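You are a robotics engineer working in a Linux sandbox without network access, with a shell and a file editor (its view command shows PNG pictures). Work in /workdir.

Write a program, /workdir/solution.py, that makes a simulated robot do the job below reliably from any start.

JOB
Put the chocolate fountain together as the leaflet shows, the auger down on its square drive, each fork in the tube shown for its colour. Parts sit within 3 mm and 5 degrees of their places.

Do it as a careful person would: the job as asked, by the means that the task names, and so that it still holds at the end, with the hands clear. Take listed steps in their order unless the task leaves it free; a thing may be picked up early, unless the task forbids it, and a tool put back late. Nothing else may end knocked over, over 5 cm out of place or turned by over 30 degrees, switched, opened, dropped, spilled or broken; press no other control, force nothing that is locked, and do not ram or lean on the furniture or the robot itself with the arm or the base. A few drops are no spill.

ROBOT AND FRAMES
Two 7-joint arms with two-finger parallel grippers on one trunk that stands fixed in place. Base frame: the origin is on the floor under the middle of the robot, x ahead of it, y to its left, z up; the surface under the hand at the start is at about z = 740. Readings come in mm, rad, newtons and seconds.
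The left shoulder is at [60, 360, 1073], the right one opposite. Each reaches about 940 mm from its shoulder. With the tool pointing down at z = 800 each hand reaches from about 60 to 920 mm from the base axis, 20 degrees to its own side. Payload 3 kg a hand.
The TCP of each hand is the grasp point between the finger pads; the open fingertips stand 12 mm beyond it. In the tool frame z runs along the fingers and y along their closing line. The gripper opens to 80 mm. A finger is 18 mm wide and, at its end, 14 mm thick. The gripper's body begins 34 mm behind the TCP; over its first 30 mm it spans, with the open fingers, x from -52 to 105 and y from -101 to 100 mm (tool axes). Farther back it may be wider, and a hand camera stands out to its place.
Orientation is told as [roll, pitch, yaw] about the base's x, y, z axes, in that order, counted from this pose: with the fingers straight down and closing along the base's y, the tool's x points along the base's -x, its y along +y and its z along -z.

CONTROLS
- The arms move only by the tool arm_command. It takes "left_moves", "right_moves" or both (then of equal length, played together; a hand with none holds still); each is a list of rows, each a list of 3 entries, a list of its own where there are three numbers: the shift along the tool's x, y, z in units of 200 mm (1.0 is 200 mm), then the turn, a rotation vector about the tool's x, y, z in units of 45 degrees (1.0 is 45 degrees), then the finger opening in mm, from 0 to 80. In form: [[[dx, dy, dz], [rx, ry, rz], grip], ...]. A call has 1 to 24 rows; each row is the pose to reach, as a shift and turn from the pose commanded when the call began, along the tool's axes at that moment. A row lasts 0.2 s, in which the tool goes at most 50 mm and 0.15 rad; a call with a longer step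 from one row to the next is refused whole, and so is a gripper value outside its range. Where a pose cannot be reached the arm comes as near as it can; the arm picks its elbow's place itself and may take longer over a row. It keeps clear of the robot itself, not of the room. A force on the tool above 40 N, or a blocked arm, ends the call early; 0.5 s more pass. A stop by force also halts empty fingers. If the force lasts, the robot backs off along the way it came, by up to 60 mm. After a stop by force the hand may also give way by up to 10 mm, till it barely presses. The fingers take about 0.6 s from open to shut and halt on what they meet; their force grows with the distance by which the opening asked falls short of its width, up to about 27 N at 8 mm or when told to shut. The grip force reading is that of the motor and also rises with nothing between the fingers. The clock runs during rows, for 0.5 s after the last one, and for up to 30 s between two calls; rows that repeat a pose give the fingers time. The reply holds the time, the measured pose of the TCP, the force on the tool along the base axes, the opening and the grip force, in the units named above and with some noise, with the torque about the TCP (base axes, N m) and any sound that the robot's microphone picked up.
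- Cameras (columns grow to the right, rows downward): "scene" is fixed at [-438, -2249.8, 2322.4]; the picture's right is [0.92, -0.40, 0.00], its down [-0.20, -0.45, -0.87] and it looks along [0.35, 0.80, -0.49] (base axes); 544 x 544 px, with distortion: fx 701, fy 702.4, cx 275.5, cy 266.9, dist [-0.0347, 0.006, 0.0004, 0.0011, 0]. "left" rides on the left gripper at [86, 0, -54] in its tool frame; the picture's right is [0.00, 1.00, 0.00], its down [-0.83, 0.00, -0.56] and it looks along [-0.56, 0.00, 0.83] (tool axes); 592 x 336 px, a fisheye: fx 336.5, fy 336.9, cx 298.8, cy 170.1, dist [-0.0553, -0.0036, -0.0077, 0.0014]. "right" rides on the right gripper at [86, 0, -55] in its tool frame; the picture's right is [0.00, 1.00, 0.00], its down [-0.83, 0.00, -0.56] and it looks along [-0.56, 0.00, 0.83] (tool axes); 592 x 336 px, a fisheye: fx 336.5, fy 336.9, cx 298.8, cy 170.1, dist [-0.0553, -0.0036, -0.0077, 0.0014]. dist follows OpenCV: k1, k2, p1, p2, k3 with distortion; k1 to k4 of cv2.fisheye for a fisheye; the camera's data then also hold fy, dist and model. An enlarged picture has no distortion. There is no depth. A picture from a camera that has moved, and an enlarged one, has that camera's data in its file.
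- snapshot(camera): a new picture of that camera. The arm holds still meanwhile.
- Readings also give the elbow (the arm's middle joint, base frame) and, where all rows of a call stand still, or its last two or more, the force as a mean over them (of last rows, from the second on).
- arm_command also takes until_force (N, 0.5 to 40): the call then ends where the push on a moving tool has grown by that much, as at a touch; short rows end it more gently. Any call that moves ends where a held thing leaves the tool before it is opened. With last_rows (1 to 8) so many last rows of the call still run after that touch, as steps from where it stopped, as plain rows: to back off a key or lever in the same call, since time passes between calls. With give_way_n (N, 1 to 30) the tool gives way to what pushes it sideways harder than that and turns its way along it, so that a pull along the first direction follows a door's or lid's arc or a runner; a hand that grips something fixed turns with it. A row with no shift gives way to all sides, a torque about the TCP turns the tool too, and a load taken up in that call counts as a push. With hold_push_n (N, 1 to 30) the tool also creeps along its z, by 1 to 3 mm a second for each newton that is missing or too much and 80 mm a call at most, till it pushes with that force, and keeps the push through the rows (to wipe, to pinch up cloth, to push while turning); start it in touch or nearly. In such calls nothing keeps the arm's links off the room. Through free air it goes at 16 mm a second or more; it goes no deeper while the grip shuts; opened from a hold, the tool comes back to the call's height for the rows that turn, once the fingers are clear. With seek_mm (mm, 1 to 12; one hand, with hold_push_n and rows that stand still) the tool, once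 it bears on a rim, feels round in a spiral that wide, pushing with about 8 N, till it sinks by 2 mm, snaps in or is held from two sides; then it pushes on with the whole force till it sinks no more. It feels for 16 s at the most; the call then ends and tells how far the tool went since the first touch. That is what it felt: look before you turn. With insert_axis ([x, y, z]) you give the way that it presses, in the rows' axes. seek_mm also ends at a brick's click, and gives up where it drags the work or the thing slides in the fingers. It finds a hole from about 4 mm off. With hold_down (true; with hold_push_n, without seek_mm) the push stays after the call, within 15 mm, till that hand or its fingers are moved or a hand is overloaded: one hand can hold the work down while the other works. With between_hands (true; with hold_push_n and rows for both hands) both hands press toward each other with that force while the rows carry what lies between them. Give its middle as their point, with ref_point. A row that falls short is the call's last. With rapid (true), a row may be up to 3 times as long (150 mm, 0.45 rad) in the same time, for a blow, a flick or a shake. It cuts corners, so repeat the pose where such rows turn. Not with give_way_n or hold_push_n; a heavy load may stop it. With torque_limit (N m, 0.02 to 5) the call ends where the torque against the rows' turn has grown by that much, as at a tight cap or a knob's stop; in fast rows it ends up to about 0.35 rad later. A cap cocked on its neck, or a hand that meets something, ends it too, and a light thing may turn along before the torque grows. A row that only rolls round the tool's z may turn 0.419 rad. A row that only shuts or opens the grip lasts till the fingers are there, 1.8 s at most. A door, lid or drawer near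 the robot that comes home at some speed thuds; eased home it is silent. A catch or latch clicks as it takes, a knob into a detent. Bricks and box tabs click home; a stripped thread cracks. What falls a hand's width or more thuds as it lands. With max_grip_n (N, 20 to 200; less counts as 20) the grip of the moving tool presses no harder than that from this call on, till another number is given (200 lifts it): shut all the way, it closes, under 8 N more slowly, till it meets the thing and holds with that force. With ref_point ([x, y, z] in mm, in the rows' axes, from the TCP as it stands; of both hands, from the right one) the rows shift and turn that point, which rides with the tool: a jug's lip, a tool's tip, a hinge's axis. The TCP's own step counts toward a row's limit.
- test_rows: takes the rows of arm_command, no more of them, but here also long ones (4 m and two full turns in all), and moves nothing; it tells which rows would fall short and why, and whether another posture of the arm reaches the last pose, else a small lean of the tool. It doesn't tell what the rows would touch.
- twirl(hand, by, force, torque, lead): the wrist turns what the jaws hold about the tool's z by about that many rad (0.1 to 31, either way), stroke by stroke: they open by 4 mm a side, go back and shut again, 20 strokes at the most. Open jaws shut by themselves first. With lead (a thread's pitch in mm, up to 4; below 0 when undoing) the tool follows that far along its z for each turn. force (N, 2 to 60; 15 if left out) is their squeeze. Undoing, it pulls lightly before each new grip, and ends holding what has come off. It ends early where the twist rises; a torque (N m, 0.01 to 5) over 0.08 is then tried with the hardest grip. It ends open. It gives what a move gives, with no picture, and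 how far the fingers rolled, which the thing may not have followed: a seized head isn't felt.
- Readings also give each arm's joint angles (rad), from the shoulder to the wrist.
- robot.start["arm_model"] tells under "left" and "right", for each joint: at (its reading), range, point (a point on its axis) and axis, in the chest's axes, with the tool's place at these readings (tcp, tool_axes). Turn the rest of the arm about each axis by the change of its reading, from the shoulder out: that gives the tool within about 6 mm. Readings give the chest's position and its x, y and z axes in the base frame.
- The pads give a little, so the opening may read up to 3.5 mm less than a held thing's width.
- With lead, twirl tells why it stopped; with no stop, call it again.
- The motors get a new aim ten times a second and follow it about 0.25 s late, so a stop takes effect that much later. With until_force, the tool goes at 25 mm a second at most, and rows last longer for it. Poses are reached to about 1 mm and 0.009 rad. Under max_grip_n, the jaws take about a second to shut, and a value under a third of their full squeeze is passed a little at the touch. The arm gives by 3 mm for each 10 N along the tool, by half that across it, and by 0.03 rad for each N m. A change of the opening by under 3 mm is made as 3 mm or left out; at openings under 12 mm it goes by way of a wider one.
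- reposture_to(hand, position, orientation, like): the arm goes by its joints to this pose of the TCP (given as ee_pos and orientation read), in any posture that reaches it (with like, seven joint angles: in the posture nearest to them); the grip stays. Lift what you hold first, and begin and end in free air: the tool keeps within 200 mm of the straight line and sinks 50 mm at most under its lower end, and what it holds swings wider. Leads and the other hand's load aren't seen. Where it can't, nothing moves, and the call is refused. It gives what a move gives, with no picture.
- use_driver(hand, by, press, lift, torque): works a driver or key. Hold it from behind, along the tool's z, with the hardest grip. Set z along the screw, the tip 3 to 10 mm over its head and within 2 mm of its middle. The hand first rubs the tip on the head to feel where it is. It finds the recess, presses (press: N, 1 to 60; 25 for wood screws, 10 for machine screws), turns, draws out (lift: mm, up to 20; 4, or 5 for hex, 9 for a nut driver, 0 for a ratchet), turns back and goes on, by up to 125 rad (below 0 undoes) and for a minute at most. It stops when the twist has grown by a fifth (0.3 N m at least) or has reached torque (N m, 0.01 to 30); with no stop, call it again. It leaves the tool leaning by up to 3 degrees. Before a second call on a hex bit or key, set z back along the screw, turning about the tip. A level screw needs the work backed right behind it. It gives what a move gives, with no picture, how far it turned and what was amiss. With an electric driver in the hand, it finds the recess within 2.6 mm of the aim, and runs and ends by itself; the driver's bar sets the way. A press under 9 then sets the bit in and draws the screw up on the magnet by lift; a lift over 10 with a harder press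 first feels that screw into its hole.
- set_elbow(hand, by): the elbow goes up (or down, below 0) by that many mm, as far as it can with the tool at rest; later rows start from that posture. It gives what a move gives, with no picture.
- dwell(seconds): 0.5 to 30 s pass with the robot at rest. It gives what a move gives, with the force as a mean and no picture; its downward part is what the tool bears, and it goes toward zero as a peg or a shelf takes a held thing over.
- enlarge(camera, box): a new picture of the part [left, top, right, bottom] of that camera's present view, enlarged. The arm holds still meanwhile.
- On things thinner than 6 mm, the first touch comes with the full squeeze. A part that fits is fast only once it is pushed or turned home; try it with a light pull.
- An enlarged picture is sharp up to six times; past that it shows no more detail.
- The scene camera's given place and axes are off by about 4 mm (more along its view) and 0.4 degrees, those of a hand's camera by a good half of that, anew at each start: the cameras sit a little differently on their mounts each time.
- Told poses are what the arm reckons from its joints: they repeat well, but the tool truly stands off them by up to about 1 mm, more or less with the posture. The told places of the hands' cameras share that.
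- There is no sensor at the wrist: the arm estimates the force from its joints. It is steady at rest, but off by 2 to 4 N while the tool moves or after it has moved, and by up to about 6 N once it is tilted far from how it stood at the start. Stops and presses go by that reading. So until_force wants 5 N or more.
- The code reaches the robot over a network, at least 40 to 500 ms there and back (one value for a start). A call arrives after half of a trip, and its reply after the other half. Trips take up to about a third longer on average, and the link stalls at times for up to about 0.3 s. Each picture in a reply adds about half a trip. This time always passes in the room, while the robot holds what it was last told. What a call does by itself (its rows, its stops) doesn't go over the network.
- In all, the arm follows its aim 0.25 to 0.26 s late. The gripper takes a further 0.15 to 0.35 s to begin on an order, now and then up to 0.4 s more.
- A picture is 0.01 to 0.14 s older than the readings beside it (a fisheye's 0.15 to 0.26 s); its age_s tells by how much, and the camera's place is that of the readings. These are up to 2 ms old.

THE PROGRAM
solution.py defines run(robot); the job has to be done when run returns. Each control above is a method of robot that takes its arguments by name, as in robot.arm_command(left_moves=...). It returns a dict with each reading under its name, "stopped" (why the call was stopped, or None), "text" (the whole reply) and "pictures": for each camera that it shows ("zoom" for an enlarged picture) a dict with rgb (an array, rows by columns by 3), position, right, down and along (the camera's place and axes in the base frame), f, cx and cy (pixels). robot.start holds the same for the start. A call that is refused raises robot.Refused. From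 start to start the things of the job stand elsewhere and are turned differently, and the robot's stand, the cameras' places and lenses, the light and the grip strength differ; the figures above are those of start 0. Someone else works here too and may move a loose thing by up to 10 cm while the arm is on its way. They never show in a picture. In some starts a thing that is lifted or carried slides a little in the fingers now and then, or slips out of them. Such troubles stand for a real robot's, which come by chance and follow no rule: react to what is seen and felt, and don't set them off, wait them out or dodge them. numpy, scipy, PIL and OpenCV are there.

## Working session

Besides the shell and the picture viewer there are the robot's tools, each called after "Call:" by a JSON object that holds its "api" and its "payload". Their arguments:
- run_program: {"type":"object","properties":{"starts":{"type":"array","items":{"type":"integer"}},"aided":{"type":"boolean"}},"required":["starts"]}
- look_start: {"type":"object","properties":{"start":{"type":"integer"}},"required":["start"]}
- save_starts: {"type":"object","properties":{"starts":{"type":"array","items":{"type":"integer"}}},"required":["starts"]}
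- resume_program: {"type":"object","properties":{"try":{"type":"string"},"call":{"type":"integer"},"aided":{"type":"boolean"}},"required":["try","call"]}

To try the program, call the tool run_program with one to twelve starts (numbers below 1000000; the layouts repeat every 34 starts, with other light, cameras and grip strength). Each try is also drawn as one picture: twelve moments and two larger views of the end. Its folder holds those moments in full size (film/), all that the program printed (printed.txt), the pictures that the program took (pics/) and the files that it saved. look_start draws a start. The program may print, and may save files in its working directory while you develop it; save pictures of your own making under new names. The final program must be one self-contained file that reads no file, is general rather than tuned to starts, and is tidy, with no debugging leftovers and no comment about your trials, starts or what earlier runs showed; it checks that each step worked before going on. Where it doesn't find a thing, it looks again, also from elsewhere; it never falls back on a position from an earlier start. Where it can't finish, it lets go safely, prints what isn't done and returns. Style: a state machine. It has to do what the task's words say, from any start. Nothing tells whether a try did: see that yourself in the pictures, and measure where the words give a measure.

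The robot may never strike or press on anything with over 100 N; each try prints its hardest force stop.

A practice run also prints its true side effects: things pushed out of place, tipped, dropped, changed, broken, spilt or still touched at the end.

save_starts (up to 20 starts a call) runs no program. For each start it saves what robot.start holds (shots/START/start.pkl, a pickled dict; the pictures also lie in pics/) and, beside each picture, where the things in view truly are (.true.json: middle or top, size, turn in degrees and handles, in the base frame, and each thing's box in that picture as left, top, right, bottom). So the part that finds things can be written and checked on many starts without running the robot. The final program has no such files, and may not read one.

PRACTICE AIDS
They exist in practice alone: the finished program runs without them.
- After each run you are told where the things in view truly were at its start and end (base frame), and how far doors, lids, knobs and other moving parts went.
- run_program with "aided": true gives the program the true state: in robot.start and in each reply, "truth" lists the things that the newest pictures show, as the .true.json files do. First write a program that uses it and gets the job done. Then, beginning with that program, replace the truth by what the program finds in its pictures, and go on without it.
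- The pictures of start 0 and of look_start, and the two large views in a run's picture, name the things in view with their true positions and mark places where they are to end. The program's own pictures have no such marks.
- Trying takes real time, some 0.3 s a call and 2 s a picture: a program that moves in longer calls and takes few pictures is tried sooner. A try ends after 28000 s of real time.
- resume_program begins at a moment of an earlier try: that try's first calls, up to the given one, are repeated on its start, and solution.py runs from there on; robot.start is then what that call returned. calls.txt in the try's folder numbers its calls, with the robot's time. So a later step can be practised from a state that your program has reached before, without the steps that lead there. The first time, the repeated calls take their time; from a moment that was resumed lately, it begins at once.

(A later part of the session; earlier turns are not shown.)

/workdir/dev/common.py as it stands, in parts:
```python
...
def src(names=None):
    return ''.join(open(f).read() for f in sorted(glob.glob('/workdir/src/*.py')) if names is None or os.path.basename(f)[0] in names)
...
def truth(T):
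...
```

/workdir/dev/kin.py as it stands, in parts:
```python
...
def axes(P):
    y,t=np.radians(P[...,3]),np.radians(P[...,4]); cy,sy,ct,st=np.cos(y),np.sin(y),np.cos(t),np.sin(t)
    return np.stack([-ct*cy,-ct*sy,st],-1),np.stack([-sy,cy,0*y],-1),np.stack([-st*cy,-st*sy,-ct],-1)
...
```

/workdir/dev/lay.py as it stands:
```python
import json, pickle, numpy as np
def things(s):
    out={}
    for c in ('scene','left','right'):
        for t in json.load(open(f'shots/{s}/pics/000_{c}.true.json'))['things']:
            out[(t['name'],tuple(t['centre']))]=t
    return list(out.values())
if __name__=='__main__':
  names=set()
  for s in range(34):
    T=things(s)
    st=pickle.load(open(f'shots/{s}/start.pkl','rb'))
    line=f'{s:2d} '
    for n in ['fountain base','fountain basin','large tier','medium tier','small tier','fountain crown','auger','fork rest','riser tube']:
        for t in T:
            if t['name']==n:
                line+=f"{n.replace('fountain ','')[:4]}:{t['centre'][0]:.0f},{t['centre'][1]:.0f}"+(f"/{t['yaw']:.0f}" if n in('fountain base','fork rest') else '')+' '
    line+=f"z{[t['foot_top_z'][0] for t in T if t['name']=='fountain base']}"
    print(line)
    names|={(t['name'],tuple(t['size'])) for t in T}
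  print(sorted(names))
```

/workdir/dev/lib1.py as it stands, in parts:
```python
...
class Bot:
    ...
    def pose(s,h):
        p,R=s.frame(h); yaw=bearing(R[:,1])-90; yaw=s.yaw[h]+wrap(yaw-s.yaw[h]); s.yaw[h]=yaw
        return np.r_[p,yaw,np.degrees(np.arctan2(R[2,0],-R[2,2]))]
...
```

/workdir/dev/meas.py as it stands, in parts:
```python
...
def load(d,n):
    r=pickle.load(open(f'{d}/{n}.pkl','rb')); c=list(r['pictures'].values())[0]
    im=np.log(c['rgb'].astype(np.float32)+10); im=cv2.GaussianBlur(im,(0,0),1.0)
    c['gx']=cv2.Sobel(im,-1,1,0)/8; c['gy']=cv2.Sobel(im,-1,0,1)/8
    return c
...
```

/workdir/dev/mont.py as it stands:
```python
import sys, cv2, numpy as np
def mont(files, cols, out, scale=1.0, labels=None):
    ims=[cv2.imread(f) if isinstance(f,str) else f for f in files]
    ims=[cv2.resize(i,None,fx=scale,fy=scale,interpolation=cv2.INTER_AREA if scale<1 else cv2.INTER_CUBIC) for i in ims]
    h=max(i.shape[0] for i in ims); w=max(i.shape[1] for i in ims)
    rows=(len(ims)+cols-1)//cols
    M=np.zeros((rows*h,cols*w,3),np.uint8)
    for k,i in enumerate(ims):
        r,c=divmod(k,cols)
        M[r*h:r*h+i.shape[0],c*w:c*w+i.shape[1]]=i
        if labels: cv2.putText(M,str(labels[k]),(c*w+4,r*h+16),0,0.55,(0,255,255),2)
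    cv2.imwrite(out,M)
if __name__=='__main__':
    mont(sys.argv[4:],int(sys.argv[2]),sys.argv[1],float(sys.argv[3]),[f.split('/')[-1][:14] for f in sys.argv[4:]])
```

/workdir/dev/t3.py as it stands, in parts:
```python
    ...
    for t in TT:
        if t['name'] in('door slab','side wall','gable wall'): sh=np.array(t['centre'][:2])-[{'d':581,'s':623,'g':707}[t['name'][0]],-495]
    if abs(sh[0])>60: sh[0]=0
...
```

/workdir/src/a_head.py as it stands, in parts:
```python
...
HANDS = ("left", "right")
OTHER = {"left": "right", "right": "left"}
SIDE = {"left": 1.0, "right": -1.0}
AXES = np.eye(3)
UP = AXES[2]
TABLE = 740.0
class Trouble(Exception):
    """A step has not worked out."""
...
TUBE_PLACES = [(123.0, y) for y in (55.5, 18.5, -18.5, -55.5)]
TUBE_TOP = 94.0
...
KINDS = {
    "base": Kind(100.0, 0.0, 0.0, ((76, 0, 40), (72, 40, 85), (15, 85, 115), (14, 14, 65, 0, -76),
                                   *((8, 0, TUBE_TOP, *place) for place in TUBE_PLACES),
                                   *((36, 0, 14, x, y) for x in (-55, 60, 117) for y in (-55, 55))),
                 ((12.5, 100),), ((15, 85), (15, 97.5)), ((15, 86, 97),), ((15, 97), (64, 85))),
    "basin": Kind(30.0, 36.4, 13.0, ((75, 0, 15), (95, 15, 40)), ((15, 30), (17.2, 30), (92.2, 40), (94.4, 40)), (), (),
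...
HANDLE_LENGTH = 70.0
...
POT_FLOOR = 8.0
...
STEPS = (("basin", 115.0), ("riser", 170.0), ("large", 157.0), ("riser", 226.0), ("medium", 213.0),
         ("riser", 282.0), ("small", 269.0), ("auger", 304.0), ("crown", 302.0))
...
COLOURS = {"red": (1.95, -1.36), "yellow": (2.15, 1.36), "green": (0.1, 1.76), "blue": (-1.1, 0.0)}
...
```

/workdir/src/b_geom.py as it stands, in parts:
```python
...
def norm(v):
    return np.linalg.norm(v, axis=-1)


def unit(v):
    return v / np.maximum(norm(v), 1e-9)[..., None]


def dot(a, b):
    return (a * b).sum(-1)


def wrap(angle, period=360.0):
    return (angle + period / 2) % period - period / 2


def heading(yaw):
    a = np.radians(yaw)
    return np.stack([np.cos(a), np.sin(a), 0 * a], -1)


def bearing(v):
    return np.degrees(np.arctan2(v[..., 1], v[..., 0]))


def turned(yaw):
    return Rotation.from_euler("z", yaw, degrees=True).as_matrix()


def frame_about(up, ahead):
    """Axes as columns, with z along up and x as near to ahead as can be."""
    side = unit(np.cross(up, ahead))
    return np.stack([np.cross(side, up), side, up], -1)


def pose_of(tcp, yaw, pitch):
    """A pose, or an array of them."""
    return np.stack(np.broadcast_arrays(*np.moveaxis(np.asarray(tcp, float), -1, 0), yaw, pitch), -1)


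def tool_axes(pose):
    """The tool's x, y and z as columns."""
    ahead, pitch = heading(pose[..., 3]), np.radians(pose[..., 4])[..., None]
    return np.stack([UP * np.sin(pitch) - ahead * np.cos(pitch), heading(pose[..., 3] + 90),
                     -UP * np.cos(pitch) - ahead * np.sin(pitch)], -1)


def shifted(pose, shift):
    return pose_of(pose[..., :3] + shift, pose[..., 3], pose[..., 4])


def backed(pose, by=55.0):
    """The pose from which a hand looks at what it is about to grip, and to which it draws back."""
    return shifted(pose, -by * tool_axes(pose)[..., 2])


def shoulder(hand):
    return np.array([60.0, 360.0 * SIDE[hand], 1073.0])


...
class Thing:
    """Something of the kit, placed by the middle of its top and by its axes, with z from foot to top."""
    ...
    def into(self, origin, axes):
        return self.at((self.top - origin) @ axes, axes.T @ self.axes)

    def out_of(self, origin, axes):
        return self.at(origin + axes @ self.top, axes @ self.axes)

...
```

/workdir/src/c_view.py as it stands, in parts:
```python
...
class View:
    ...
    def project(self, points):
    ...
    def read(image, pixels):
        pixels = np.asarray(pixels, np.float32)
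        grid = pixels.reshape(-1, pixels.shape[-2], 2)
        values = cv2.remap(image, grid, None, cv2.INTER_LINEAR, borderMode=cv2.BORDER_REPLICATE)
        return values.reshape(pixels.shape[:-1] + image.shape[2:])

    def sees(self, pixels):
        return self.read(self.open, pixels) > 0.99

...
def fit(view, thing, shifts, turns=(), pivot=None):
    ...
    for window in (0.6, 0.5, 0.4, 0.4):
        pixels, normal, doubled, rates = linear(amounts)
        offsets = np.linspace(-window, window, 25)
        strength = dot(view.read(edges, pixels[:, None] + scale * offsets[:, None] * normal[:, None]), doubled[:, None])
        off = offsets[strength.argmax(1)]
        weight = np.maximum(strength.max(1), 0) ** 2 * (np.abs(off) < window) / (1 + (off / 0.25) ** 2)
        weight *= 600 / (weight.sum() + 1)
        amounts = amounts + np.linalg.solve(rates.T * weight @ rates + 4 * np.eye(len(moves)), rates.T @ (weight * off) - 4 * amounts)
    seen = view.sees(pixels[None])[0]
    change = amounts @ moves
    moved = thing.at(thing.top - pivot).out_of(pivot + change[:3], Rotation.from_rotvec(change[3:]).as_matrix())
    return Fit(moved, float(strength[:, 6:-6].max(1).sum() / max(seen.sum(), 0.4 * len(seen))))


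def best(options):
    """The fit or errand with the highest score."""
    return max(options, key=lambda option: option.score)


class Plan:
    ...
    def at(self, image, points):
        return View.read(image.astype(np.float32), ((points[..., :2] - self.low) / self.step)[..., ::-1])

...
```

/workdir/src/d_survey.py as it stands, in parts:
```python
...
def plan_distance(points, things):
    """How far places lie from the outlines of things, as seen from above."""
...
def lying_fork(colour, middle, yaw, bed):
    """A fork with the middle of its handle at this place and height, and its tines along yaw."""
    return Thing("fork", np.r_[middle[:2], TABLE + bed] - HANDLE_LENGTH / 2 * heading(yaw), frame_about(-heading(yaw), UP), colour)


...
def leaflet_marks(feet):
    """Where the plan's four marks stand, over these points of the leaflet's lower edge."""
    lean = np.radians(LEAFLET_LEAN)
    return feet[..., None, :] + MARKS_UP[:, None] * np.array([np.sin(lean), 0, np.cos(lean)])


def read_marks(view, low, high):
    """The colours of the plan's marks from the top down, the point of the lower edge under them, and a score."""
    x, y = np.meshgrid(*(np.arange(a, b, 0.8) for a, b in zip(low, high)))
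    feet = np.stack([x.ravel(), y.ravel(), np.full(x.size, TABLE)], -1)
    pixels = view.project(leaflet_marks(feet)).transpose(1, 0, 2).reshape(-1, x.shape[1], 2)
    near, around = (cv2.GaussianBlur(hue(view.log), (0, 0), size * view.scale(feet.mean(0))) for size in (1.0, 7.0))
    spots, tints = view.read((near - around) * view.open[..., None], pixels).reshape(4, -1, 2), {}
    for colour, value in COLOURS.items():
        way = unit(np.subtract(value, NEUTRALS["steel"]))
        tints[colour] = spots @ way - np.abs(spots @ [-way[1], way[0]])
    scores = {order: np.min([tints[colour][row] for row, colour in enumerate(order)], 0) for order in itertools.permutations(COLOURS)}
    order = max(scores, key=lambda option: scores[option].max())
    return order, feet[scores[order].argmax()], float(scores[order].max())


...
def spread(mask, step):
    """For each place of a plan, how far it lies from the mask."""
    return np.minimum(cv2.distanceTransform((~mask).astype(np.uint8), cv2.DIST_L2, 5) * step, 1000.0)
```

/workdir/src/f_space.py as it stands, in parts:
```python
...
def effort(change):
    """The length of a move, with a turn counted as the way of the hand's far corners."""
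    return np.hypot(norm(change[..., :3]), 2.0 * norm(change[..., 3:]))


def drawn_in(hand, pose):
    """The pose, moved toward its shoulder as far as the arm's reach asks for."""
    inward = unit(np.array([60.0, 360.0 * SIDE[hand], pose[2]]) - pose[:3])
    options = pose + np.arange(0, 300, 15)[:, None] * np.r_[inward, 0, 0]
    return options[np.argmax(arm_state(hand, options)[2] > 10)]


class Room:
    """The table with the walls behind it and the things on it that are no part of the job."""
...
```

```bash
cd /workdir; rm -f src/f_space.py
cat > src/e_space.py <<'E'


# ---------------------------------------------------------------------------------- free space

# Balls (x, y, z, radius) in the tool's axes that enclose a hand with its camera, and one finger from its pad out.
HAND_BALLS = np.array([*((x, y, -45, 12) for x in (-11, 11) for y in np.linspace(-93, 93, 9)),
                       *((0, y, z, 31) for z in (-68, -100) for y in np.linspace(-78, 78, 5)),
                       (-38, 0, -56, 22), (-38, 0, -76, 22), (95, 0, -68, 21), (65, 0, -85, 12), (40, 0, -92, 16),
                       (0, -62, -130, 38), (0, 62, -130, 38), *((0, 0, z, 50) for z in (-135, -180, -220, -262))], float)
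FINGER_BALLS = np.array([*itertools.product((-5, 5), (4, 10), (8, 0), (4,)), (0, 16, -20, 11)], float)

# Balls around wrist and forearm: how far toward the elbow, how far aside, and their radius.
ARM_BALLS = np.array([(0, -5, 54), (0, 40, 52), (0, 85, 54), (60, 102, 32), (100, 100, 30), (140, 90, 34),
                      (185, 45, 52), (235, 0, 60), (300, 0, 62), (384, 0, 85)], float)
AMPLE, CRUISE = 25.0, TABLE + 250.0


def finger_balls(opening):
    one = FINGER_BALLS + np.multiply.outer(opening, [0, 0.5, 0, 0])[..., None, :]
    return np.concatenate([one, one * [1, -1, 1, 1]], -2)


def carried(poses, balls):
    """Balls of the tool's axes, in the base frame for each pose."""
    centres = poses[..., None, :3] + balls[..., :3] @ np.swapaxes(tool_axes(poses), -1, -2)
    return np.concatenate([centres, np.broadcast_to(balls[..., 3:], centres.shape[:-1] + (1,))], -1)


def arm_state(hand, poses):
    """With the elbow up: balls around the forearm, and by how much (mm or degrees) the joints stay off their limits."""
    x, y, z = np.moveaxis(tool_axes(poses), -1, 0)
    flange = poses[..., :3] - 207 * z
    out = unit(flange - shoulder(hand))
    for _ in range(7):
        wrist = flange - 88 * out
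        span, line = norm(wrist - shoulder(hand)), unit(wrist - shoulder(hand))
        above = unit(UP - line * line[..., 2:])
        d = np.clip(span, 100, 719)[..., None]
        bend = np.arccos((392.8 ** 2 + d * d - 326.6 ** 2) / (2 * 392.8 * d)) + 0.2116
        fore = np.cos(bend) * line - np.sin(bend) * above
        out = unit(fore - z * dot(fore, z)[..., None])
    pivot = np.cross(z, out)
    twist = np.degrees(np.arccos(np.clip(dot(np.cross(line, above), pivot), -1, 1)))
    flex = np.degrees(np.arccos(np.clip(dot(fore, z), -1, 1)))
    plain = bearing(line) - poses[..., 3]
    roll = SIDE[hand] * (plain + wrap(np.degrees(np.arctan2(dot(out, y), -dot(out, x))) - plain))
    slack = np.min([714 - span, span - 250, 145 - twist, flex - 18, 165 - flex, 204 - roll, roll + 114], 0)
    centres = wrist[..., None, :] - ARM_BALLS[:, :1] * fore[..., None, :] + ARM_BALLS[:, 1:2] * SIDE[hand] * pivot[..., None, :]
    return np.concatenate([centres, np.broadcast_to(ARM_BALLS[:, 2:], centres.shape[:-1] + (1,))], -1), slack


def whole_arm(hand, poses, balls):
    return np.concatenate([carried(poses, balls), arm_state(hand, poses)[0]], -2)


def gap_between(balls, others):
    gaps = norm(balls[..., :, None, :3] - others[..., None, :, :3]) - balls[..., :, None, 3] - others[..., None, :, 3]
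    return gaps.min((-1, -2))


def effort(change):
    """The length of a move, with a turn counted as the way of the hand's far corners."""
    return np.hypot(norm(change[..., :3]), 2.0 * norm(change[..., 3:]))


def drawn_in(hand, pose):
    """The pose, moved toward its shoulder as far as the arm's reach asks for."""
    options = shifted(pose, np.arange(0, 300, 15)[:, None] * heading(bearing(shoulder(hand) - pose[:3])))
    return options[np.argmax(arm_state(hand, options)[1] > 10)]


class Space:
    """What an arm must keep off: things, the room and the balls of the other arm."""

    def __init__(self, things, room, other=None):
        self.things, self.room, self.other = things, room, other

    def gap(self, balls, skip=None):
        """The room around each set of balls, as far as it matters."""
        points = balls[..., :3]
        least = self.room.distance(points) if self.room and points.size else points[..., 2] - TABLE
        for thing in self.things:
            near = norm(points - (thing.top + thing.foot) / 2) < balls[..., 3] + (220 if thing.kind == "base" else 160)
            if thing is not skip and near.any():
                least[near] = np.minimum(least[near], thing.distance(points[near]))
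        least = (least - balls[..., 3]).min(-1)
        return least if self.other is None else np.minimum(least, gap_between(balls, self.other))

    def merit(self, hand, poses, opening, between=None):
        """How good poses are: the room around arm and fingers, less a toll near the joints' limits."""
        arm, slack = arm_state(hand, poses)
        able, merit = slack >= 0, slack - 500
        fingers = carried(poses[able], finger_balls(np.broadcast_to(opening, able.shape)[able]))
        room = np.minimum(self.gap(np.concatenate([carried(poses[able], HAND_BALLS), arm[able]], -2)), 6 * self.gap(fingers, between))
        merit[able] = np.minimum(room, AMPLE) - 0.3 * np.maximum(20 - slack[able], 0)
        return merit

    def route(self, hand, start, goal, balls, margin):
        """A short chain of straight moves from start to goal that keeps high where it can, or None."""
        nodes = [start, goal]
        for end, lift in itertools.product((start, goal), (45, 100, 170, 250, 330, 410)):
            nodes.append(drawn_in(hand, shifted(end, lift * UP)))
        for end, x, y, z in itertools.product((start, goal), (430, 600), (100, 330), (1120, 1270)):
            nodes.append(np.r_[x, y * SIDE[hand], z, end[3:]])
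        nodes = np.array(nodes)
        room, slack = self.gap(whole_arm(hand, nodes, balls)), arm_state(hand, nodes)[1]

        def free(i, j):
            poses = np.linspace(nodes[i], nodes[j], int(effort(nodes[j] - nodes[i]) / 12) + 2)
            wanted = np.minimum(room[0] + 0.15 * effort(poses - start), room[1] + 0.15 * effort(poses - goal)) - 2
            return (arm_state(hand, poses)[1].min() >= min(0.0, slack[:2].min() - 2)
                    and (self.gap(whole_arm(hand, poses, balls)) >= np.minimum(wanted, margin)).all())

        steps, low = nodes[:, None] - nodes, np.maximum(CRUISE - carried(nodes, balls)[..., 2].min(1), 0)
        cost = effort(steps) + 15 + norm(steps[..., :2]) * np.maximum(low[:, None], low) / 40
        cost[:, 2 + np.flatnonzero((room[2:] < min(margin, room[:2].min())) | (slack[2:] < 0))] = 0
        proven = set()
        while True:
            before = dijkstra(cost, indices=0, return_predecessors=True)[1]
            if before[1] < 0:
                return None
            chain = [1]
            while chain[0]:
                chain.insert(0, before[chain[0]])
            for leg in zip(chain, chain[1:]):
                if leg not in proven and not free(*leg):
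                    cost[leg] = 0
                    break
                proven.add(leg)
            else:
                return nodes[chain[1:]]


class Scene:
    """What is known of the table and of the work done."""

    def __init__(self):
        self.base = self.pot = self.room = self.rest = self.order = None
        self.loose, self.planted, self.built = [], [], 0

    def wanted(self):
        return [kind for kind, _ in STEPS[self.built:]]

    def wanted_forks(self):
        return [colour for colour in COLOURS if colour not in self.planted]

    def seat(self, step):
        kind, height = STEPS[step]
        return Thing(kind, np.r_[self.base.top[:2], TABLE + height], self.base.axes)

    def tower_top(self):
        """What the next part goes on."""
        heights = [height for kind, height in STEPS[:self.built] if kind in ("basin", "riser")]
        return Thing("spigot", np.r_[self.base.top[:2], TABLE + heights[-1]]) if heights else self.base

    def tube(self, colour):
        return Thing("tube", self.base.foot + self.base.axes @ np.r_[TUBE_PLACES[self.order.index(colour)], TUBE_TOP])

    def planted_fork(self, colour):
        return Thing("fork", self.tube(colour).top + HANDLE_LENGTH * UP, self.base.axes, colour)

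    def in_pot(self, thing):
        return thing.at(self.pot.foot + (POT_FLOOR + thing.shape.height) * UP, AXES)

    def replace(self, old, new):
        self.loose = [thing for thing in self.loose if thing is not old] + ([new] if new else [])

    def things(self, step=None):
        """All that stands about now, or when the turn of a later step has come."""
        if not self.base:
            return []
        step = self.built if step is None else step
        used = set(self.wanted()) - {kind for kind, _ in STEPS[step:]}
        return [self.base, *([self.pot] if self.pot else []), *map(self.seat, range(step)), *map(self.planted_fork, self.planted),
                *(thing for thing in self.loose if thing.kind not in used)]

    def space(self, step=None, without=None, other=None):
        return Space([thing for thing in self.things(step) if thing is not without], self.room, other)

    def free_places(self, thing, hands):
        """The thing, laid or stood on bare table in many ways, those with room and near these hands first."""
        others = [other for other in self.things() if other is not thing]
        spots = self.room.plan.grid[::5, ::5].reshape(-1, 2)
        radius = max(body[0] for body in thing.shape.body)
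        ways = heading(np.arange(0.0, 360.0, 30.0)) if thing.lying else UP[None]
        points = spots[:, None, None] + (np.linspace(-0.5, 0.5, 5)[:, None] * thing.shape.height * ways[:, None])[..., :2]
        table = np.minimum(self.room.plan.at(self.room.inland, points), self.room.distance(np.insert(points, 2, TABLE + 60, -1)))
        gap = np.min([plan_distance(points, others), table + 10, norm(points - self.rest) - 90], 0).min(-1) - radius
        reach = np.max([norm(spots - shoulder(hand)[:2]) for hand in hands], 0)
        worth = np.where(gap > 18, np.minimum(gap, 60) - 0.2 * np.maximum(reach - 560, 0)[:, None], -np.inf)
        while worth.max() > -np.inf:
            spot, way = np.unravel_index(worth.argmax(), worth.shape)
            worth[norm(spots - spots[spot]) < 50, way] = -np.inf
            middle = np.r_[spots[spot], TABLE + (radius if thing.lying else thing.shape.height / 2)]
            yield thing.at(middle + thing.shape.height / 2 * ways[way], frame_about(ways[way], UP) if thing.lying else AXES)
E
cat > src/f_plan.py <<'E'


# ------------------------------------------------------------------------------------ planning

# A hand takes thing with the pose pick and brings it to target, where the hand that holds it has the pose drop.
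Errand = namedtuple("Errand", "score purpose thing hand pick opening target drop", defaults=[None] * 7)

YAWS = np.arange(-270.0, 271.0, 7.5)
WINDINGS = np.array([-360.0, 0.0, 360.0])
PITCHES = (0, 10, 17, 24, 30, 36, 42, 48, -8, -15)
TAKER_PITCHES = (0, -10, -20, -30, 10, 20)
SKEWS = np.array([0, -6, 6, -12, 12, -20, 20, -30, 30, -40, 40, -50, 50], float)
POOR, FAIR, GOOD = -3.0, 8.0, 17.0

# Grips on a lying fork: how far below its top, the yaw from the way its top points, and the pitch.
GIVER_STYLES = list(itertools.product((50, 58), (0,), (0, -8, -15, 10, 20)))
ALL_STYLES = list(itertools.product((50, 58, 30, 9), (0, 180), (0, -8, -15, 10, 20, 30, 40, 46)))


def tip_reach(pitch):
    """How far the fingertips reach below the TCP."""
    return 12 * np.cos(np.radians(pitch)) + 9 * np.abs(np.sin(np.radians(pitch)))


def top_grips(thing, yaws, pitches):
    """Poses, by pitch and yaw, that hold an upright thing by its top."""
    pitches = np.array(pitches, float)[:, None]
    return pose_of(thing.top + (tip_reach(pitches) - thing.shape.depth)[..., None] * UP, yaws, pitches)


def side_grips(thing, styles, skews):
    """Poses, by style and then by skew and winding, that hold a lying thing with the tips just clear of its bed."""
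    depth, flip, pitch = np.array(styles, float).T[..., None]
    tcp = thing.top - depth[..., None] * thing.up + (tip_reach(pitch) - thing.shape.width / 2 + 1)[..., None] * UP
    return pose_of(tcp, wrap(bearing(thing.up) + flip) + np.add.outer(skews, WINDINGS).ravel(), pitch)


def squared(thing, pose):
    """A lying thing as it lies once the fingers have shut on it."""
    return thing.at(thing.top - pose[:3]).out_of(pose[:3], turned(wrap(pose[3] - bearing(thing.up), 180)))


def release_opening(thing):
    return thing.shape.width + (7 if thing.kind == "fork" else 14)


def rate(space, hand, poses, opening, lift, between=None):
    """The merit of the worst pose on the way to and from each of these, less a toll for awkward ones."""
    way = np.stack([poses, backed(poses), shifted(poses, lift / 2 * UP), shifted(poses, lift * UP)])
    winding = np.abs(poses[..., 3] - bearing(poses[..., :3] - shoulder(hand)))
    return space.merit(hand, way, opening, between).min(0) - np.maximum(0.12 * poses[..., 4], -0.3 * poses[..., 4]) - 0.01 * winding


def picks(space, hand, thing, styles=None):
    """Poses in which a hand may take a thing, their openings and their ratings."""
    if not thing.lying:
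        poses, opening = top_grips(thing, YAWS, PITCHES), min(thing.shape.width + 22, 80)
        return poses, np.full(len(YAWS), opening), rate(space, hand, poses, opening, lift_off(thing), thing)
    poses, skews = side_grips(thing, styles, SKEWS), np.repeat(SKEWS, len(WINDINGS))
    openings = thing.shape.width / np.cos(np.radians(skews)) + 18 * np.abs(np.tan(np.radians(skews))) + 9
    ratings, balls = rate(space, hand, poses, openings, lift_off(thing), thing) - 0.2 * np.abs(skews), thing.balls()
    for share in (0.5, 1.0):
        swung = poses[..., None, :3] + (balls[:, :3] - poses[..., None, :3]) @ turned(-share * skews)
        swung = np.concatenate([swung, np.broadcast_to(balls[:, 3:], swung.shape[:-1] + (1,))], -1)
        ratings = np.where(skews == 0, ratings, np.minimum(ratings, 4 * space.gap(swung, thing)))
    return poses, openings, ratings


def lift_off(thing):
    """How far a thing is lifted straight up before it travels."""
    return KINDS["pot"].height + 10 if thing.kind in ("auger", "fork") and not thing.lying else 30.0


def entry(scene, step):
    """How far over its seat a part's foot is clear of the tower."""
    summit = max([KINDS["base"].height + 15, *(height for _, height in STEPS[:step])])
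    return TABLE + summit + 12 - scene.seat(step).foot[2]


def matched(purpose, thing, hand, taking, target, drops, ratings):
    """The best errand whose pick and drop are of one style."""
    poses, openings, takes = taking
    scores = np.minimum(takes.max(1), ratings.max(1))
    style = np.argmax(scores + 0.1 * (takes.max(1) + ratings.max(1)))
    way = takes[style].argmax()
    return Errand(scores[style], purpose, thing, hand, poses[style, way], openings[way], target, drops[style, ratings[style].argmax()])


def plan_seat(scene, thing, step, instead=None):
    """The errand that seats a part as this step. instead: the same part at the place that it will have left."""
    space, target, options = scene.space(step, instead), scene.seat(step), []
    space.things += [thing] * (instead is not None)
    drops = top_grips(target, YAWS, PITCHES)
    for hand in HANDS:
        ratings = rate(space, hand, drops, release_opening(thing), entry(scene, step) + 20)
        if thing.kind == "auger":
            ratings = np.minimum(ratings, minimum_filter1d(space.merit(hand, drops, release_opening(thing)), 15, axis=1))
        options.append(matched("seat", thing, hand, picks(space, hand, thing), target, drops, ratings))
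    return best(options)


def plan_aside(scene, thing, later, users=()):
    """The errand that puts a thing on the table where later(thing), the score of its next errand, is good."""
    space, options = scene.space(), [Errand(-np.inf)]
    for hand in HANDS:
        taking = picks(space, hand, thing, ALL_STYLES)
        enough = min(taking[2].max(), GOOD)
        for place in itertools.islice(scene.free_places(thing, (hand, *users)), 60 if enough > POOR else 0):
            if best(options).score >= enough:
                break
            drops = side_grips(place, ALL_STYLES, [0.0]) if thing.lying else top_grips(place, YAWS, PITCHES)
            option = matched("aside", thing, hand, taking, place, drops,
                             rate(scene.space(without=thing), hand, drops, release_opening(thing), 40.0))
            if option.score > best(options).score:
                options.append(option._replace(score=min(option.score, later(place))))
    return best(options)


def plan_planting(scene, colour, hand):
    """The rating and the pose in which a hand best lets go of a fork in its tube, square to the base if it can."""
    target = scene.planted_fork(colour)
    aslant = np.add.outer(np.arange(-60.0, 61.0, 10.0), WINDINGS).ravel()
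    poses = top_grips(target, bearing(-target.axes[:, 0]) + aslant, TAKER_PITCHES)
    ratings = rate(scene.space(), hand, poses, release_opening(target), target.shape.height - HANDLE_LENGTH + 30)
    ratings -= 8 * (wrap(aslant) != 0) + 0.05 * np.abs(wrap(aslant))
    return ratings.max(), poses.reshape(-1, 5)[ratings.argmax()]


def plan_fork(scene, fork, taker, instead=None):
    """The errand in which the other hand takes a lying fork and hands it to the taker."""
    space = scene.space(without=instead)
    poses, openings, ratings = picks(space, OTHER[taker], fork, GIVER_STYLES)
    style, way = np.unravel_index(ratings.argmax(), ratings.shape)
    return Errand(ratings.max(), "hand over", fork, OTHER[taker], poses[style, way], openings[way], scene.planted_fork(fork.colour))


def next_part(scene, moved):
    """The errand for the next step, or first one that saves a part which would be hard to take in its turn."""
    waiting, errands = sorted(scene.loose, key=lambda thing: norm(thing.top[:2] - scene.base.top[:2])), []
    for step in range(scene.built, len(STEPS)):
        thing = next((thing for thing in waiting if thing.kind == STEPS[step][0]), None)
        if thing is None:
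            if step == scene.built:
                raise Trouble(f"the {scene.seat(step).name} is not in sight")
            continue
        waiting.remove(thing)
        errands.append(plan_seat(scene, thing, step))
        if errands[-1].score < FAIR and thing.kind != "auger" and moved[thing.kind] < 3:
            aside = plan_aside(scene, thing, lambda place: plan_seat(scene, place, step, thing).score)
            if aside.score > max(errands[-1].score + 4, POOR):
                return aside
    return errands[0]


def next_fork(scene, moved):
    """The best errand for any of the forks: to its tube, or else to where the giving hand can take it."""
    direct, staged = [], []
    forks = [thing for thing in scene.loose if thing.kind == "fork"]
    if not forks:
        raise Trouble(f"the {scene.wanted_forks()[0]} fork is not in sight")
    plantings = {(fork, taker): plan_planting(scene, fork.colour, taker) for fork in forks for taker in HANDS}
    for (fork, taker), (rating, drop) in plantings.items():
        errand = plan_fork(scene, fork, taker)
        direct.append(errand._replace(score=min(errand.score, rating), drop=drop))
    for (fork, taker), (rating, _) in sorted(plantings.items(), key=lambda item: -item[1][0]):
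        if best(direct + staged).score < min(FAIR, rating - 4) and moved[fork.colour] < 3:
            aside = plan_aside(scene, fork, lambda place: plan_fork(scene, place, taker, fork).score, (OTHER[taker],))
            staged.append(aside._replace(score=min(aside.score, rating) - 4))
    return best(direct + staged)


def poses_for(load, target, yaws):
    """Poses in which a load, given in the tool's axes, stands or lies as target does."""
    if target.lying:
        pitch = np.degrees(np.arctan(load.up[2] / load.up[0]))
        yaws = bearing(target.up) + 180 * (load.up[0] > 0) + WINDINGS
    else:
        pitch = np.degrees(np.arctan2(load.up[0], -load.up[2]))
    poses = pose_of(target.foot, yaws, pitch)
    return shifted(poses, -tool_axes(poses) @ load.foot)


def plan_meeting(scene, giver, load, pitch):
    """Where the giver holds its load upright, and the pose in which the other hand takes it by its top."""
    space, taker, options = scene.space(), OTHER[giver], []
    opening, yaws = load.shape.width + 22, SIDE[taker] * np.arange(0.0, 181.0, 15.0)
    hands = np.r_[HAND_BALLS, finger_balls(opening)]
    for top in itertools.product((360, 440, 520), (-140, -50, 50, 140), (1130, 1210)):
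        upright = load.at(top, AXES)
        gives = poses_for(load, upright, yaws)
        takes = top_grips(upright, yaws - 180 * SIDE[taker], [pitch])[0]
        ways = np.stack([gives, backed(gives)]), np.stack([takes, backed(takes)])
        scores = np.min([*space.merit(giver, ways[0], opening), *space.merit(taker, ways[1], opening),
                         *gap_between(whole_arm(giver, ways[0], hands), whole_arm(taker, takes, hands)),
                         np.full(len(yaws), space.gap(upright.balls()) - 15)], 0)
        slack = np.min([*arm_state(giver, ways[0])[1], *arm_state(taker, ways[1])[1]], 0)
        options += zip(scores + 0.05 * np.minimum(slack, 60), gives, takes)
    score, give, take = max(options, key=lambda option: option[0])
    if score < POOR:
        raise Trouble("the hands find no place to meet")
    return give, take


def plan_sights(scene, hand):
    """Poses from which a hand's camera sees the base, from sides and ranges as different as can be."""
    middle, poses = scene.base.top + scene.base.axes @ [62, 0, -6], []
    for share, pitch, distance in ((0.0, 0, 240), (0.25, 25, 320), (0.5, 0, 210), (0.75, 25, 210), (1.0, 0, 290)):
        options = pose_of(middle, YAWS, pitch)
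        options = shifted(options, -tool_axes(options) @ (np.array([86, 0, -54]) + distance * np.array([-0.5, 0, 0.866])))
        options = options[scene.space().merit(hand, options, 80.0) > 20]
        poses += [options[int(share * (len(options) - 1))]] if len(options) else []
    return poses
E
cat > dev/t2.py <<'E'
from common import *
from lay import things
exec(src('abcdef'))
SH={9:(0,100),14:(0,50),22:(-50,50),26:(0,50),30:(0,50)}
class FakePlan(Plan):
    def __init__(s,low,high,step):
        s.low,s.step=np.array(low,float),step; s.grid=np.stack(np.meshgrid(*(np.arange(a,b,step) for a,b in zip(low,high)),indexing='ij'),-1)
def scene_of(s):
    TT=things(s); T=truth(TT); sh=np.array(SH.get(s,(0,0)))
    for t in TT:
        if t['name'] in('door slab','side wall','gable wall'): sh=np.array(t['centre'][:2])-[{'d':581,'s':623,'g':707}[t['name'][0]],-495]
    if abs(sh[0])>60: sh[0]=0
    R=Room.__new__(Room); R.plan=FakePlan((190,-580),(1160,800),4.); x,y=np.moveaxis(R.plan.grid,-1,0)
    R.leaflet=np.array([875+sh[0],30+sh[1]]); R.far=R.leaflet[0]+193; R.left=585+sh[1]
    R.strange=spread((abs(x-670-sh[0])<90)&(y<-430+sh[1]),4.); R.inland=spread((x<325)|(y>575+sh[1])|(x>R.far),4.)
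    S=Scene(); S.room=R; b=T['base'][0]; S.base=Thing('base',np.r_[b[:2],840],turned(b[3])); S.pot=Thing('pot',np.r_[T['auger'][0][:2],815])
    S.loose=[Thing(k,np.r_[t[:2],740+KINDS[k].height+8*(k=='auger')]) for k in('basin','riser','large','medium','small','crown','auger') for t in T[k]]
    S.order=('blue','green','yellow','red'); S.rest=T['rest'][0][:2] if 'rest' in T else np.array([0,0.])
    for f,c in zip(T.get('fork',[]),np.random.default_rng(s).permutation(list(COLOURS))): S.loose.append(lying_fork(str(c),f[:3]-37*heading(f[3]+90),f[3]+90,20))
    return S
def fmt(e): return f"{(e.thing.colour or e.thing.kind)[:3]}{'*' if e.purpose=='aside' else ''}{e.hand[0].upper()}{e.pick[4]:.0f}:{e.score:.0f}"
if __name__=='__main__':
  for s in map(int,sys.argv[1:]):
    S=scene_of(s); moved=Counter(); line=f'{s:2d} n{[len(plan_sights(S,h)) for h in HANDS]}'; t0=time.time()
    while S.built<9:
        e=next_part(S,moved)
        if e.purpose=='aside' or e.score<12: line+=' '+fmt(e)
        if e.purpose=='aside': moved[e.thing.kind]+=1; S.replace(e.thing,e.target)
        else: S.replace(e.thing,None); S.built+=1
    line+=f' ({time.time()-t0:.0f}s) |'; t0=time.time()
    while S.loose:
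        e=next_fork(S,moved); line+=' '+fmt(e); k=wrap(e.pick[3]-bearing(e.thing.up),180)
        if abs(k)>1: line+=f'k{k:.0f}'
        if e.purpose=='aside': moved[e.thing.colour]+=1; S.replace(e.thing,e.target)
        else:
            S.replace(e.thing,None); load=squared(e.thing,e.pick).into(e.pick[:3],tool_axes(e.pick))
            try: g,t=plan_meeting(S,e.hand,load,e.drop[4])
            except Trouble: line+='!MEET'
            a=wrap(e.drop[3]-bearing(S.base.axes[:,0])-180)
            if e.drop[4] or abs(a)>1: line+=f'/t{e.drop[4]:.0f},{a:.0f}'
            S.planted.append(e.thing.colour)
    print(line,f'({time.time()-t0:.0f}s)',flush=True)
E
timeout 560 python dev/t2.py 0 2 25
```

```text
Traceback (most recent call last):
  File "/workdir/dev/t2.py", line 32, in <module>
    e=next_fork(S,moved); line+=' '+fmt(e); k=wrap(e.pick[3]-bearing(e.thing.up),180)
  File "<string>", line 966, in next_fork
  File "<string>", line 907, in plan_aside
  File "<string>", line 791, in free_places
  File "<string>", line 452, in at
  File "<string>", line 295, in read
cv2.error: OpenCV(4.12.0) /io/opencv/modules/imgproc/src/imgwarp.cpp:1713: error: (-215:Assertion failed) dst.cols < SHRT_MAX && dst.rows < SHRT_MAX && src.cols < SHRT_MAX && src.rows < SHRT_MAX in function 'remap'
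```

```bash
cd /workdir; python - <<'E'
s=open('src/c_view.py').read()
a=s.index("        pixels = np.asarray(pixels, np.float32)\n        grid"); b=s.index("    def sees(")
s=s[:a]+'''        count = pixels.size // 2
        grid = np.zeros((count // 256 + 1, 256, 2), np.float32)
        grid.reshape(-1, 2)[:count] = pixels.reshape(-1, 2)
        values = cv2.remap(image, grid, None, cv2.INTER_LINEAR, borderMode=cv2.BORDER_REPLICATE)
        return values.reshape(grid.size // 2, -1)[:count].reshape(pixels.shape[:-1] + image.shape[2:])

'''+s[b:]
s=s.replace("seen = view.sees(pixels[None])[0]","seen = view.sees(pixels)")
open('src/c_view.py','w').write(s)
s=open('src/d_survey.py').read()
s=s.replace("pixels = view.project(leaflet_marks(feet)).transpose(1, 0, 2).reshape(-1, x.shape[1], 2)","pixels = view.project(leaflet_marks(feet)).transpose(1, 0, 2)").replace("pixels).reshape(4, -1, 2), {}","pixels), {}")
open('src/d_survey.py','w').write(s)
s=open('src/e_space.py').read()
s=s.replace("least = self.room.distance(points) if self.room and points.size else","least = self.room.distance(points) if self.room else")
open('src/e_space.py','w').write(s)
E
export OMP_NUM_THREADS=1 OPENBLAS_NUM_THREADS=1; (timeout 560 python dev/t2.py $(seq 0 16) > v/p1.txt 2>&1 & timeout 560 python dev/t2.py $(seq 17 33) > v/p2.txt 2>&1; wait); cat v/p1.txt v/p2.txt
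```

```text
 0 n[5, 5] (10s) | greR0:20/t-10,0 yelR-8:19/t-10,0 red*L40:11k6 redR10:18k30 blu*L30:16 bluR10:20k20 (6s)
 1 n[5, 5] cro*R17:20 risR24:10 (13s) | redR0:20 greR-8:21/t-10,0 bluR0:20 yelR-15:13k-12/t-10,0 (2s)
 2 n[5, 5] croR36:9 (10s) | redR0:15/t0,-30 bluR0:12/t0,60 yel*L40:11k6 yelL10:18/t-10,0 greR-8:14k-30/t0,-30 (6s)
 3 n[5, 5] cro*R17:18 (13s) | bluR0:21 yelR-8:19 redR-15:14 gre*R20:7k-12 greR-15:16 (4s)
 4 n[5, 5] cro*L10:22 (13s) | bluR-8:18 yelR-8:14/t0,-40 gre*R20:8k-6 redR-8:14k-30/t10,0 greL10:13k30/t-10,0 (10s)
 5 n[5, 5] (12s) | redL0:24 bluL0:24 greR-8:19/t-10,0 yelL0:19k-12 (2s)
 6 n[5, 5] cro*L10:19 medL30:10 risR36:8 (15s) | redR-8:16/t-10,0 yelR-8:15/t-10,0 greL20:11/t-10,-30 bluR0:8k-30 (2s)
 7 n[5, 5] risR42:-292 medL42:-13 risR42:7 (12s) | bluR0:23 redR0:22 greR0:20/t-10,0 yelR0:19/t-10,0 (2s)
 8 n[5, 5] ris*L10:19 sma*L17:20 croR48:-508 (12s) | bluL0:24 redL0:24 yelL0:21/t-10,0 greL20:15k-30/t-10,0 (2s)
 9 n[5, 5] (10s) | bluL0:24 greL0:19 red*L30:13 redR0:19k-20 yelL10:16k30/t-10,0 (4s)
10 n[5, 5] (10s) | redR0:21 greR-8:20/t-10,0 yelR-8:19/t-10,0 bluR-15:18 (2s)
11 n[5, 5] cro*L10:8 (11s) | bluL0:23 yelL0:21/t-10,0 greL0:20/t-10,0 redR-8:19 (2s)
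12 n[5, 5] larL42:9 (10s) | redL0:23 bluL0:22 yelL0:19 greL20:15k20 (2s)
13 n[5, 5] medL-15:7 (12s) | yelR0:18 bluR-8:19 redL20:16 greL20:14k20/t-10,0 (2s)
14 n[5, 5] risR48:-511 smaL0:11 croL30:11 (9s) | bluL0:24 redR0:21 yelL10:20/t-10,0 greR0:18 (2s)
15 n[5, 5] risR24:11 medL36:10 (9s) | redR0:20/t-10,0 yelR0:20/t-10,0 greR0:20/t-10,0 bluR0:20/t-10,0 (2s)
16 n[5, 5] medL36:-15 (8s) | yelR0:14/t0,-40 blu*R20:16 bluL10:23 gre*R20:6k-6 greL10:21/t-10,0 redR-8:13k-40/t0,-40 (7s)
17 n[5, 5] cro*L10:18 (14s) | yelR0:19/t-10,0 bluR-15:18/t-10,0 greR-8:17k-20/t-10,0 redR0:16/t-10,0 (2s)
18 n[5, 5] (11s) | yelR-8:19/t-10,0 bluR0:19/t-10,0 redR-8:16/t-10,0 gre*L40:9k20 greR10:20/t-10,0 (4s)
19 n[5, 5] medL36:10 croR30:10 (10s) | bluR0:23 redR0:23 greR0:20/t-10,0 yelR-8:12k-40/t-10,0 (2s)
20 n[5, 5] medL30:12 (10s) | yelR-8:14k-6/t0,-40 redR-8:14/t0,-40 greR-8:13k-12/t0,-30 bluR-8:10/t0,60 (2s)
21 n[5, 5] risR48:7 (13s) | redR-8:20 greR-8:19/t-10,0 yelL10:18k12 blu*R20:12k30 bluL10:17k20 (3s)
22 n[5, 5] risR48:7 (13s) | bluR0:19 greR0:19/t-10,0 yelR0:18/t-10,0 redR0:17 (2s)
23 n[5, 5] cro*L17:20 augL42:-3 (12s) | greR0:19 yelR0:19k-6 redL20:11k6 blu*L20:17 bluL10:23 (4s)
24 n[5, 5] cro*L17:20 risR48:-511 (12s) | greR-8:12/t0,-30 blu*L30:14 bluL10:23 red*R40:-6k-20 redR10:14/t0,-40 yel*R40:4k-40 yelR10:14/t0,-40 (12s)
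25 n[5, 5] cro*L17:22 risR42:7 (15s) | bluR-8:20 yel*R30:3k-12 yelR-15:15 red*R40:-6k-20 redL10:18 greR-15:-25k-50/t-10,0 (10s)
26 n[5, 5] medL48:-19 (10s) | greL0:21/t-10,0 yelL0:21/t-10,0 redR-15:16 bluL-15:15k-20 (2s)
27 n[5, 5] medL48:-512 (10s) | redR0:22 bluR0:21 yelR0:17 greR-8:16k12 (2s)
28 n[5, 5] croR42:5 (11s) | yelL10:20/t-10,0 bluL20:14k-20 redL20:8k6 greL20:15k20/t-10,0 (2s)
29 n[5, 5] (10s) | redR-8:21/t-10,0 greL0:21/t-10,0 yelR-8:21/t-10,0 bluR-8:21/t-10,0 (2s)
30 n[5, 5] cro*L17:22 (12s) | redL10:21 bluL20:15k-12 gre*R40:-6k-20 greL0:14k20/t-10,0 yel*R40:3k-40 yelR10:14/t0,-40 (9s)
31 n[5, 5] risL10:11 (9s) | yelR0:10 bluR0:8 greR0:7k-30 red*R30:3k-30 redL10:7k30 (2s)
32 n[5, 5] cro*L10:23 medL30:-14 (13s) | redL0:23 bluL0:23 greL0:21/t-10,0 yelL0:20/t-10,0 (2s)
33 n[5, 5] larL-15:10 medL36:4 risR36:5 (15s) | yelR-8:20/t-10,0 bluL0:20/t-10,0 greL10:20/t-10,0 redL0:19/t-10,0 (2s)
```

```bash
cd /workdir; cat > dev/t3.py <<'E'
from t2 import *
import t2
globals().update({k:v for k,v in vars(t2).items()})
def why(sp,h,P):
    out=[]
    for Q in (P,backed(P),shifted(P,30*UP)):
        B=whole_arm(h,Q,HAND_BALLS); g=sp.gap(B[:,None]); i=g.argmin(); out.append(f'b{i-len(B)}:{g[i]:.0f}@{B[i,:3].round()} sl{arm_state(h,Q)[1]:.0f}')
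    return ' | '.join(out)
for s,k,step in ((7,'riser',5),(14,'riser',5),(24,'riser',5),(8,'crown',8),(27,'medium',4),(7,'medium',4),(16,'medium',4),(26,'medium',4),(32,'medium',4),(23,'auger',7)):
    S=scene_of(s); th=max([t for t in S.loose if t.kind==k],key=lambda t:norm(t.top[:2]-S.base.top[:2]))
    if k=='riser': S.loose=[t for t in S.loose if t.kind!='riser' or t is th]
    h='left' if th.top[1]>0 else 'right'; sp=S.space(step)
    P,o,r=picks(sp,h,th); d=rate(sp,h,top_grips(S.seat(step),YAWS,PITCHES),50,entry(S,step)+20)
    print(s,k,th.top,'pick',r.max(1).round(),'drop',d.max(1).round())
    i=np.unravel_index(r.argmax(),r.shape); print('    ',P[i][3:],why(sp,h,P[i]))
E
python dev/t3.py; cat dev/kin.py | head -60
```

```text
7 riser [ 913. -246.  809.] pick [-561. -532. -513.    4.    4.    5.    7.    5. -537. -519.] drop [25. 24. 23. 22. 21. 21. 20. 19. 23. 20.]
     [-135.   42.] b-45:15@[ 886. -273.  828.] sl13 | b-32:69@[ 937. -353.  884.] sl13 | b-21:39@[ 867. -292.  848.] sl13
14 riser [ 946. -218.  809.] pick [-598. -568. -549. -533. -522. -513. -511. -511. -574. -555.] drop [25. 24. 23. 21. 21. 20. 19. 18. 23. 20.]
     [-150.   48.] b-45:14@[ 911. -238.  824.] sl-3 | b-30:65@[ 847. -230.  884.] sl-2 | b-39:31@[ 889. -171.  870.] sl-1
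24 riser [ 953. -264.  809.] pick [-599. -569. -550. -534. -523. -514. -512. -511. -575. -556.] drop [25. 24. 23. 21. 21. 20. 19. 18. 23. 20.]
     [165.  48.] b-49:-32@[ 938. -164.  824.] sl-4 | b-40:13@[ 912. -157.  877.] sl-2 | b-40:-25@[ 952. -167.  870.] sl2
8 crown [ 938. -240.  773.] pick [-590. -561. -542. -527. -517. -510. -510. -508. -566. -548.] drop [25. 23. 22. 21. 21. 20. 19. 18. 23. 20.]
     [165.  48.] b-40:-38@[ 937. -143.  812.] sl-0 | b-40:13@[ 897. -133.  849.] sl-1 | b-40:-25@[ 937. -143.  842.] sl1
27 medium [928. 569. 774.] pick [-596. -567. -548. -533. -522. -515. -513. -512. -572. -554.] drop [21. 19. 16. 14. 12. 10.  9.  7. 17. 14.]
     [-150.   48.] b-15:-6@[875. 467. 865.] sl-4 | b-15:-46@[840. 447. 902.] sl-5 | b-15:-6@[875. 467. 895.] sl-4
7 medium [916. 502. 774.] pick [-571. -542. -523. -508.  -38.  -16.  -13.  -16. -547. -529.] drop [21. 19. 16. 14. 12. 10.  9.  7. 17. 14.]
     [165.  42.] b-8:3@[782. 423. 958.] sl1 | b-26:-0@[836. 604. 893.] sl0 | b-26:9@[872. 595. 882.] sl0
16 medium [915. 472. 774.] pick [-566. -537. -518.  -48.  -36.  -15.  -32.  -34. -542. -524.] drop [21. 19. 16. 14. 12. 10.  8.  7. 18. 14.]
     [-150.   36.] b-8:-3@[716. 376. 874.] sl5 | b-13:3@[795. 403. 968.] sl2 | b-8:-4@[717. 375. 904.] sl5
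26 medium [933. 505. 774.] pick [-588. -559. -540. -525. -515. -509. -508.  -19. -564. -546.] drop [21. 19. 16. 14. 12. 10.  9.  7. 17. 14.]
     [165.  48.] b-26:4@[881. 600. 845.] sl1 | b-26:-6@[842. 610. 881.] sl1 | b-26:4@[881. 600. 875.] sl3
32 medium [883. 505. 774.] pick [-539. -510.  -38.  -35.  -14.  -15.  -22.  -29. -516.  -26.] drop [21. 19. 16. 14. 12. 10.  8.  7. 17. 14.]
     [-150.   30.] b-8:-3@[703. 398. 896.] sl4 | b-13:25@[781. 446. 981.] sl2 | b-8:-4@[704. 396. 926.] sl5
23 auger [896. 280. 953.] pick [-556. -522.  -58.  -53.  -34.  -18.   -3.   13. -528. -505.] drop [25. 23. 22. 21. 21. 20. 19. 18. 23. 20.]
     [-157.5   48. ] b-45:27@[858. 264. 973.] sl5 | b-12:82@[ 707.  202. 1135.] sl6 | b-45:48@[ 858.  264. 1003.] sl6
import numpy as np
def unit(v): return v/np.maximum(np.linalg.norm(v,axis=-1,keepdims=True),1e-9)
def dot(a,b): return (a*b).sum(-1)
def axes(P):
    y,t=np.radians(P[...,3]),np.radians(P[...,4]); cy,sy,ct,st=np.cos(y),np.sin(y),np.cos(t),np.sin(t)
    return np.stack([-ct*cy,-ct*sy,st],-1),np.stack([-sy,cy,0*y],-1),np.stack([-st*cy,-st*sy,-ct],-1)
def arm(h,P):
    S=np.array([60,360 if h=='left' else -360,1073.]); X,Y,Z=axes(P); C=P[...,:3]-207*Z
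    W=C-88*unit(C-S)
    for _ in range(8):
        D=np.linalg.norm(W-S,axis=-1); u=unit(W-S); up=unit(np.array([0,0,1.])-u*u[...,2:])
        d=np.clip(D,100,719)
        a=np.arccos((392.8**2+d*d-326.6**2)/(2*392.8*d))
        E=W+392.8*(np.sin(a)[...,None]*up-np.cos(a)[...,None]*u)
        a=a+0.2116
        F=np.cos(a)[...,None]*u-np.sin(a)[...,None]*up
        out=unit(F-Z*dot(F,Z)[...,None]); W=C-88*out
    side=np.cross(Z,out)
    q6=np.arccos(dot(F,Z)); q7=np.arctan2(dot(out,Y),-dot(out,X))
    n=np.cross(u,up); q5=np.arctan2(dot(np.cross(n,side),F),dot(n,side))
    return dict(D=D,E=E,W=W,q5=q5,q6=q6,q7=q7,side=side)
if __name__=='__main__':
  for h,p,q,E in [('left',[450,350,1200,-90,0],[0.323,-0.552,-0.232,2.262,-0.119,1.422,-1.429],[-26.1,408.9,1383.9]),('right',[550,-250,1150,180,0],[0.202,-0.183,0.019,2.073,0.0,1.25,-2.923],[83,-354,1399]),('right',[450,-100,1150,90,-90],[0.187,-0.302,-0.023,2.59,1.676,1.442,-2.295],[44.9,-364.9,1399.1]),('left',[450,200,1330,-90,0],[0.422,-0.361,-0.021,1.782,-0.014,1.723,-1.175],[29,375.9,1397.7]),('left',[448.5,-10.5,1376.8,-90,18.6],[0.913,0.513,-0.087,0.468,-0.258,2.386,-0.908],[205,185.2,1308])]:
    print(h,{k:np.round(v,2) for k,v in arm(h,np.array(p,float)).items()},'\n   ',q,E)
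```

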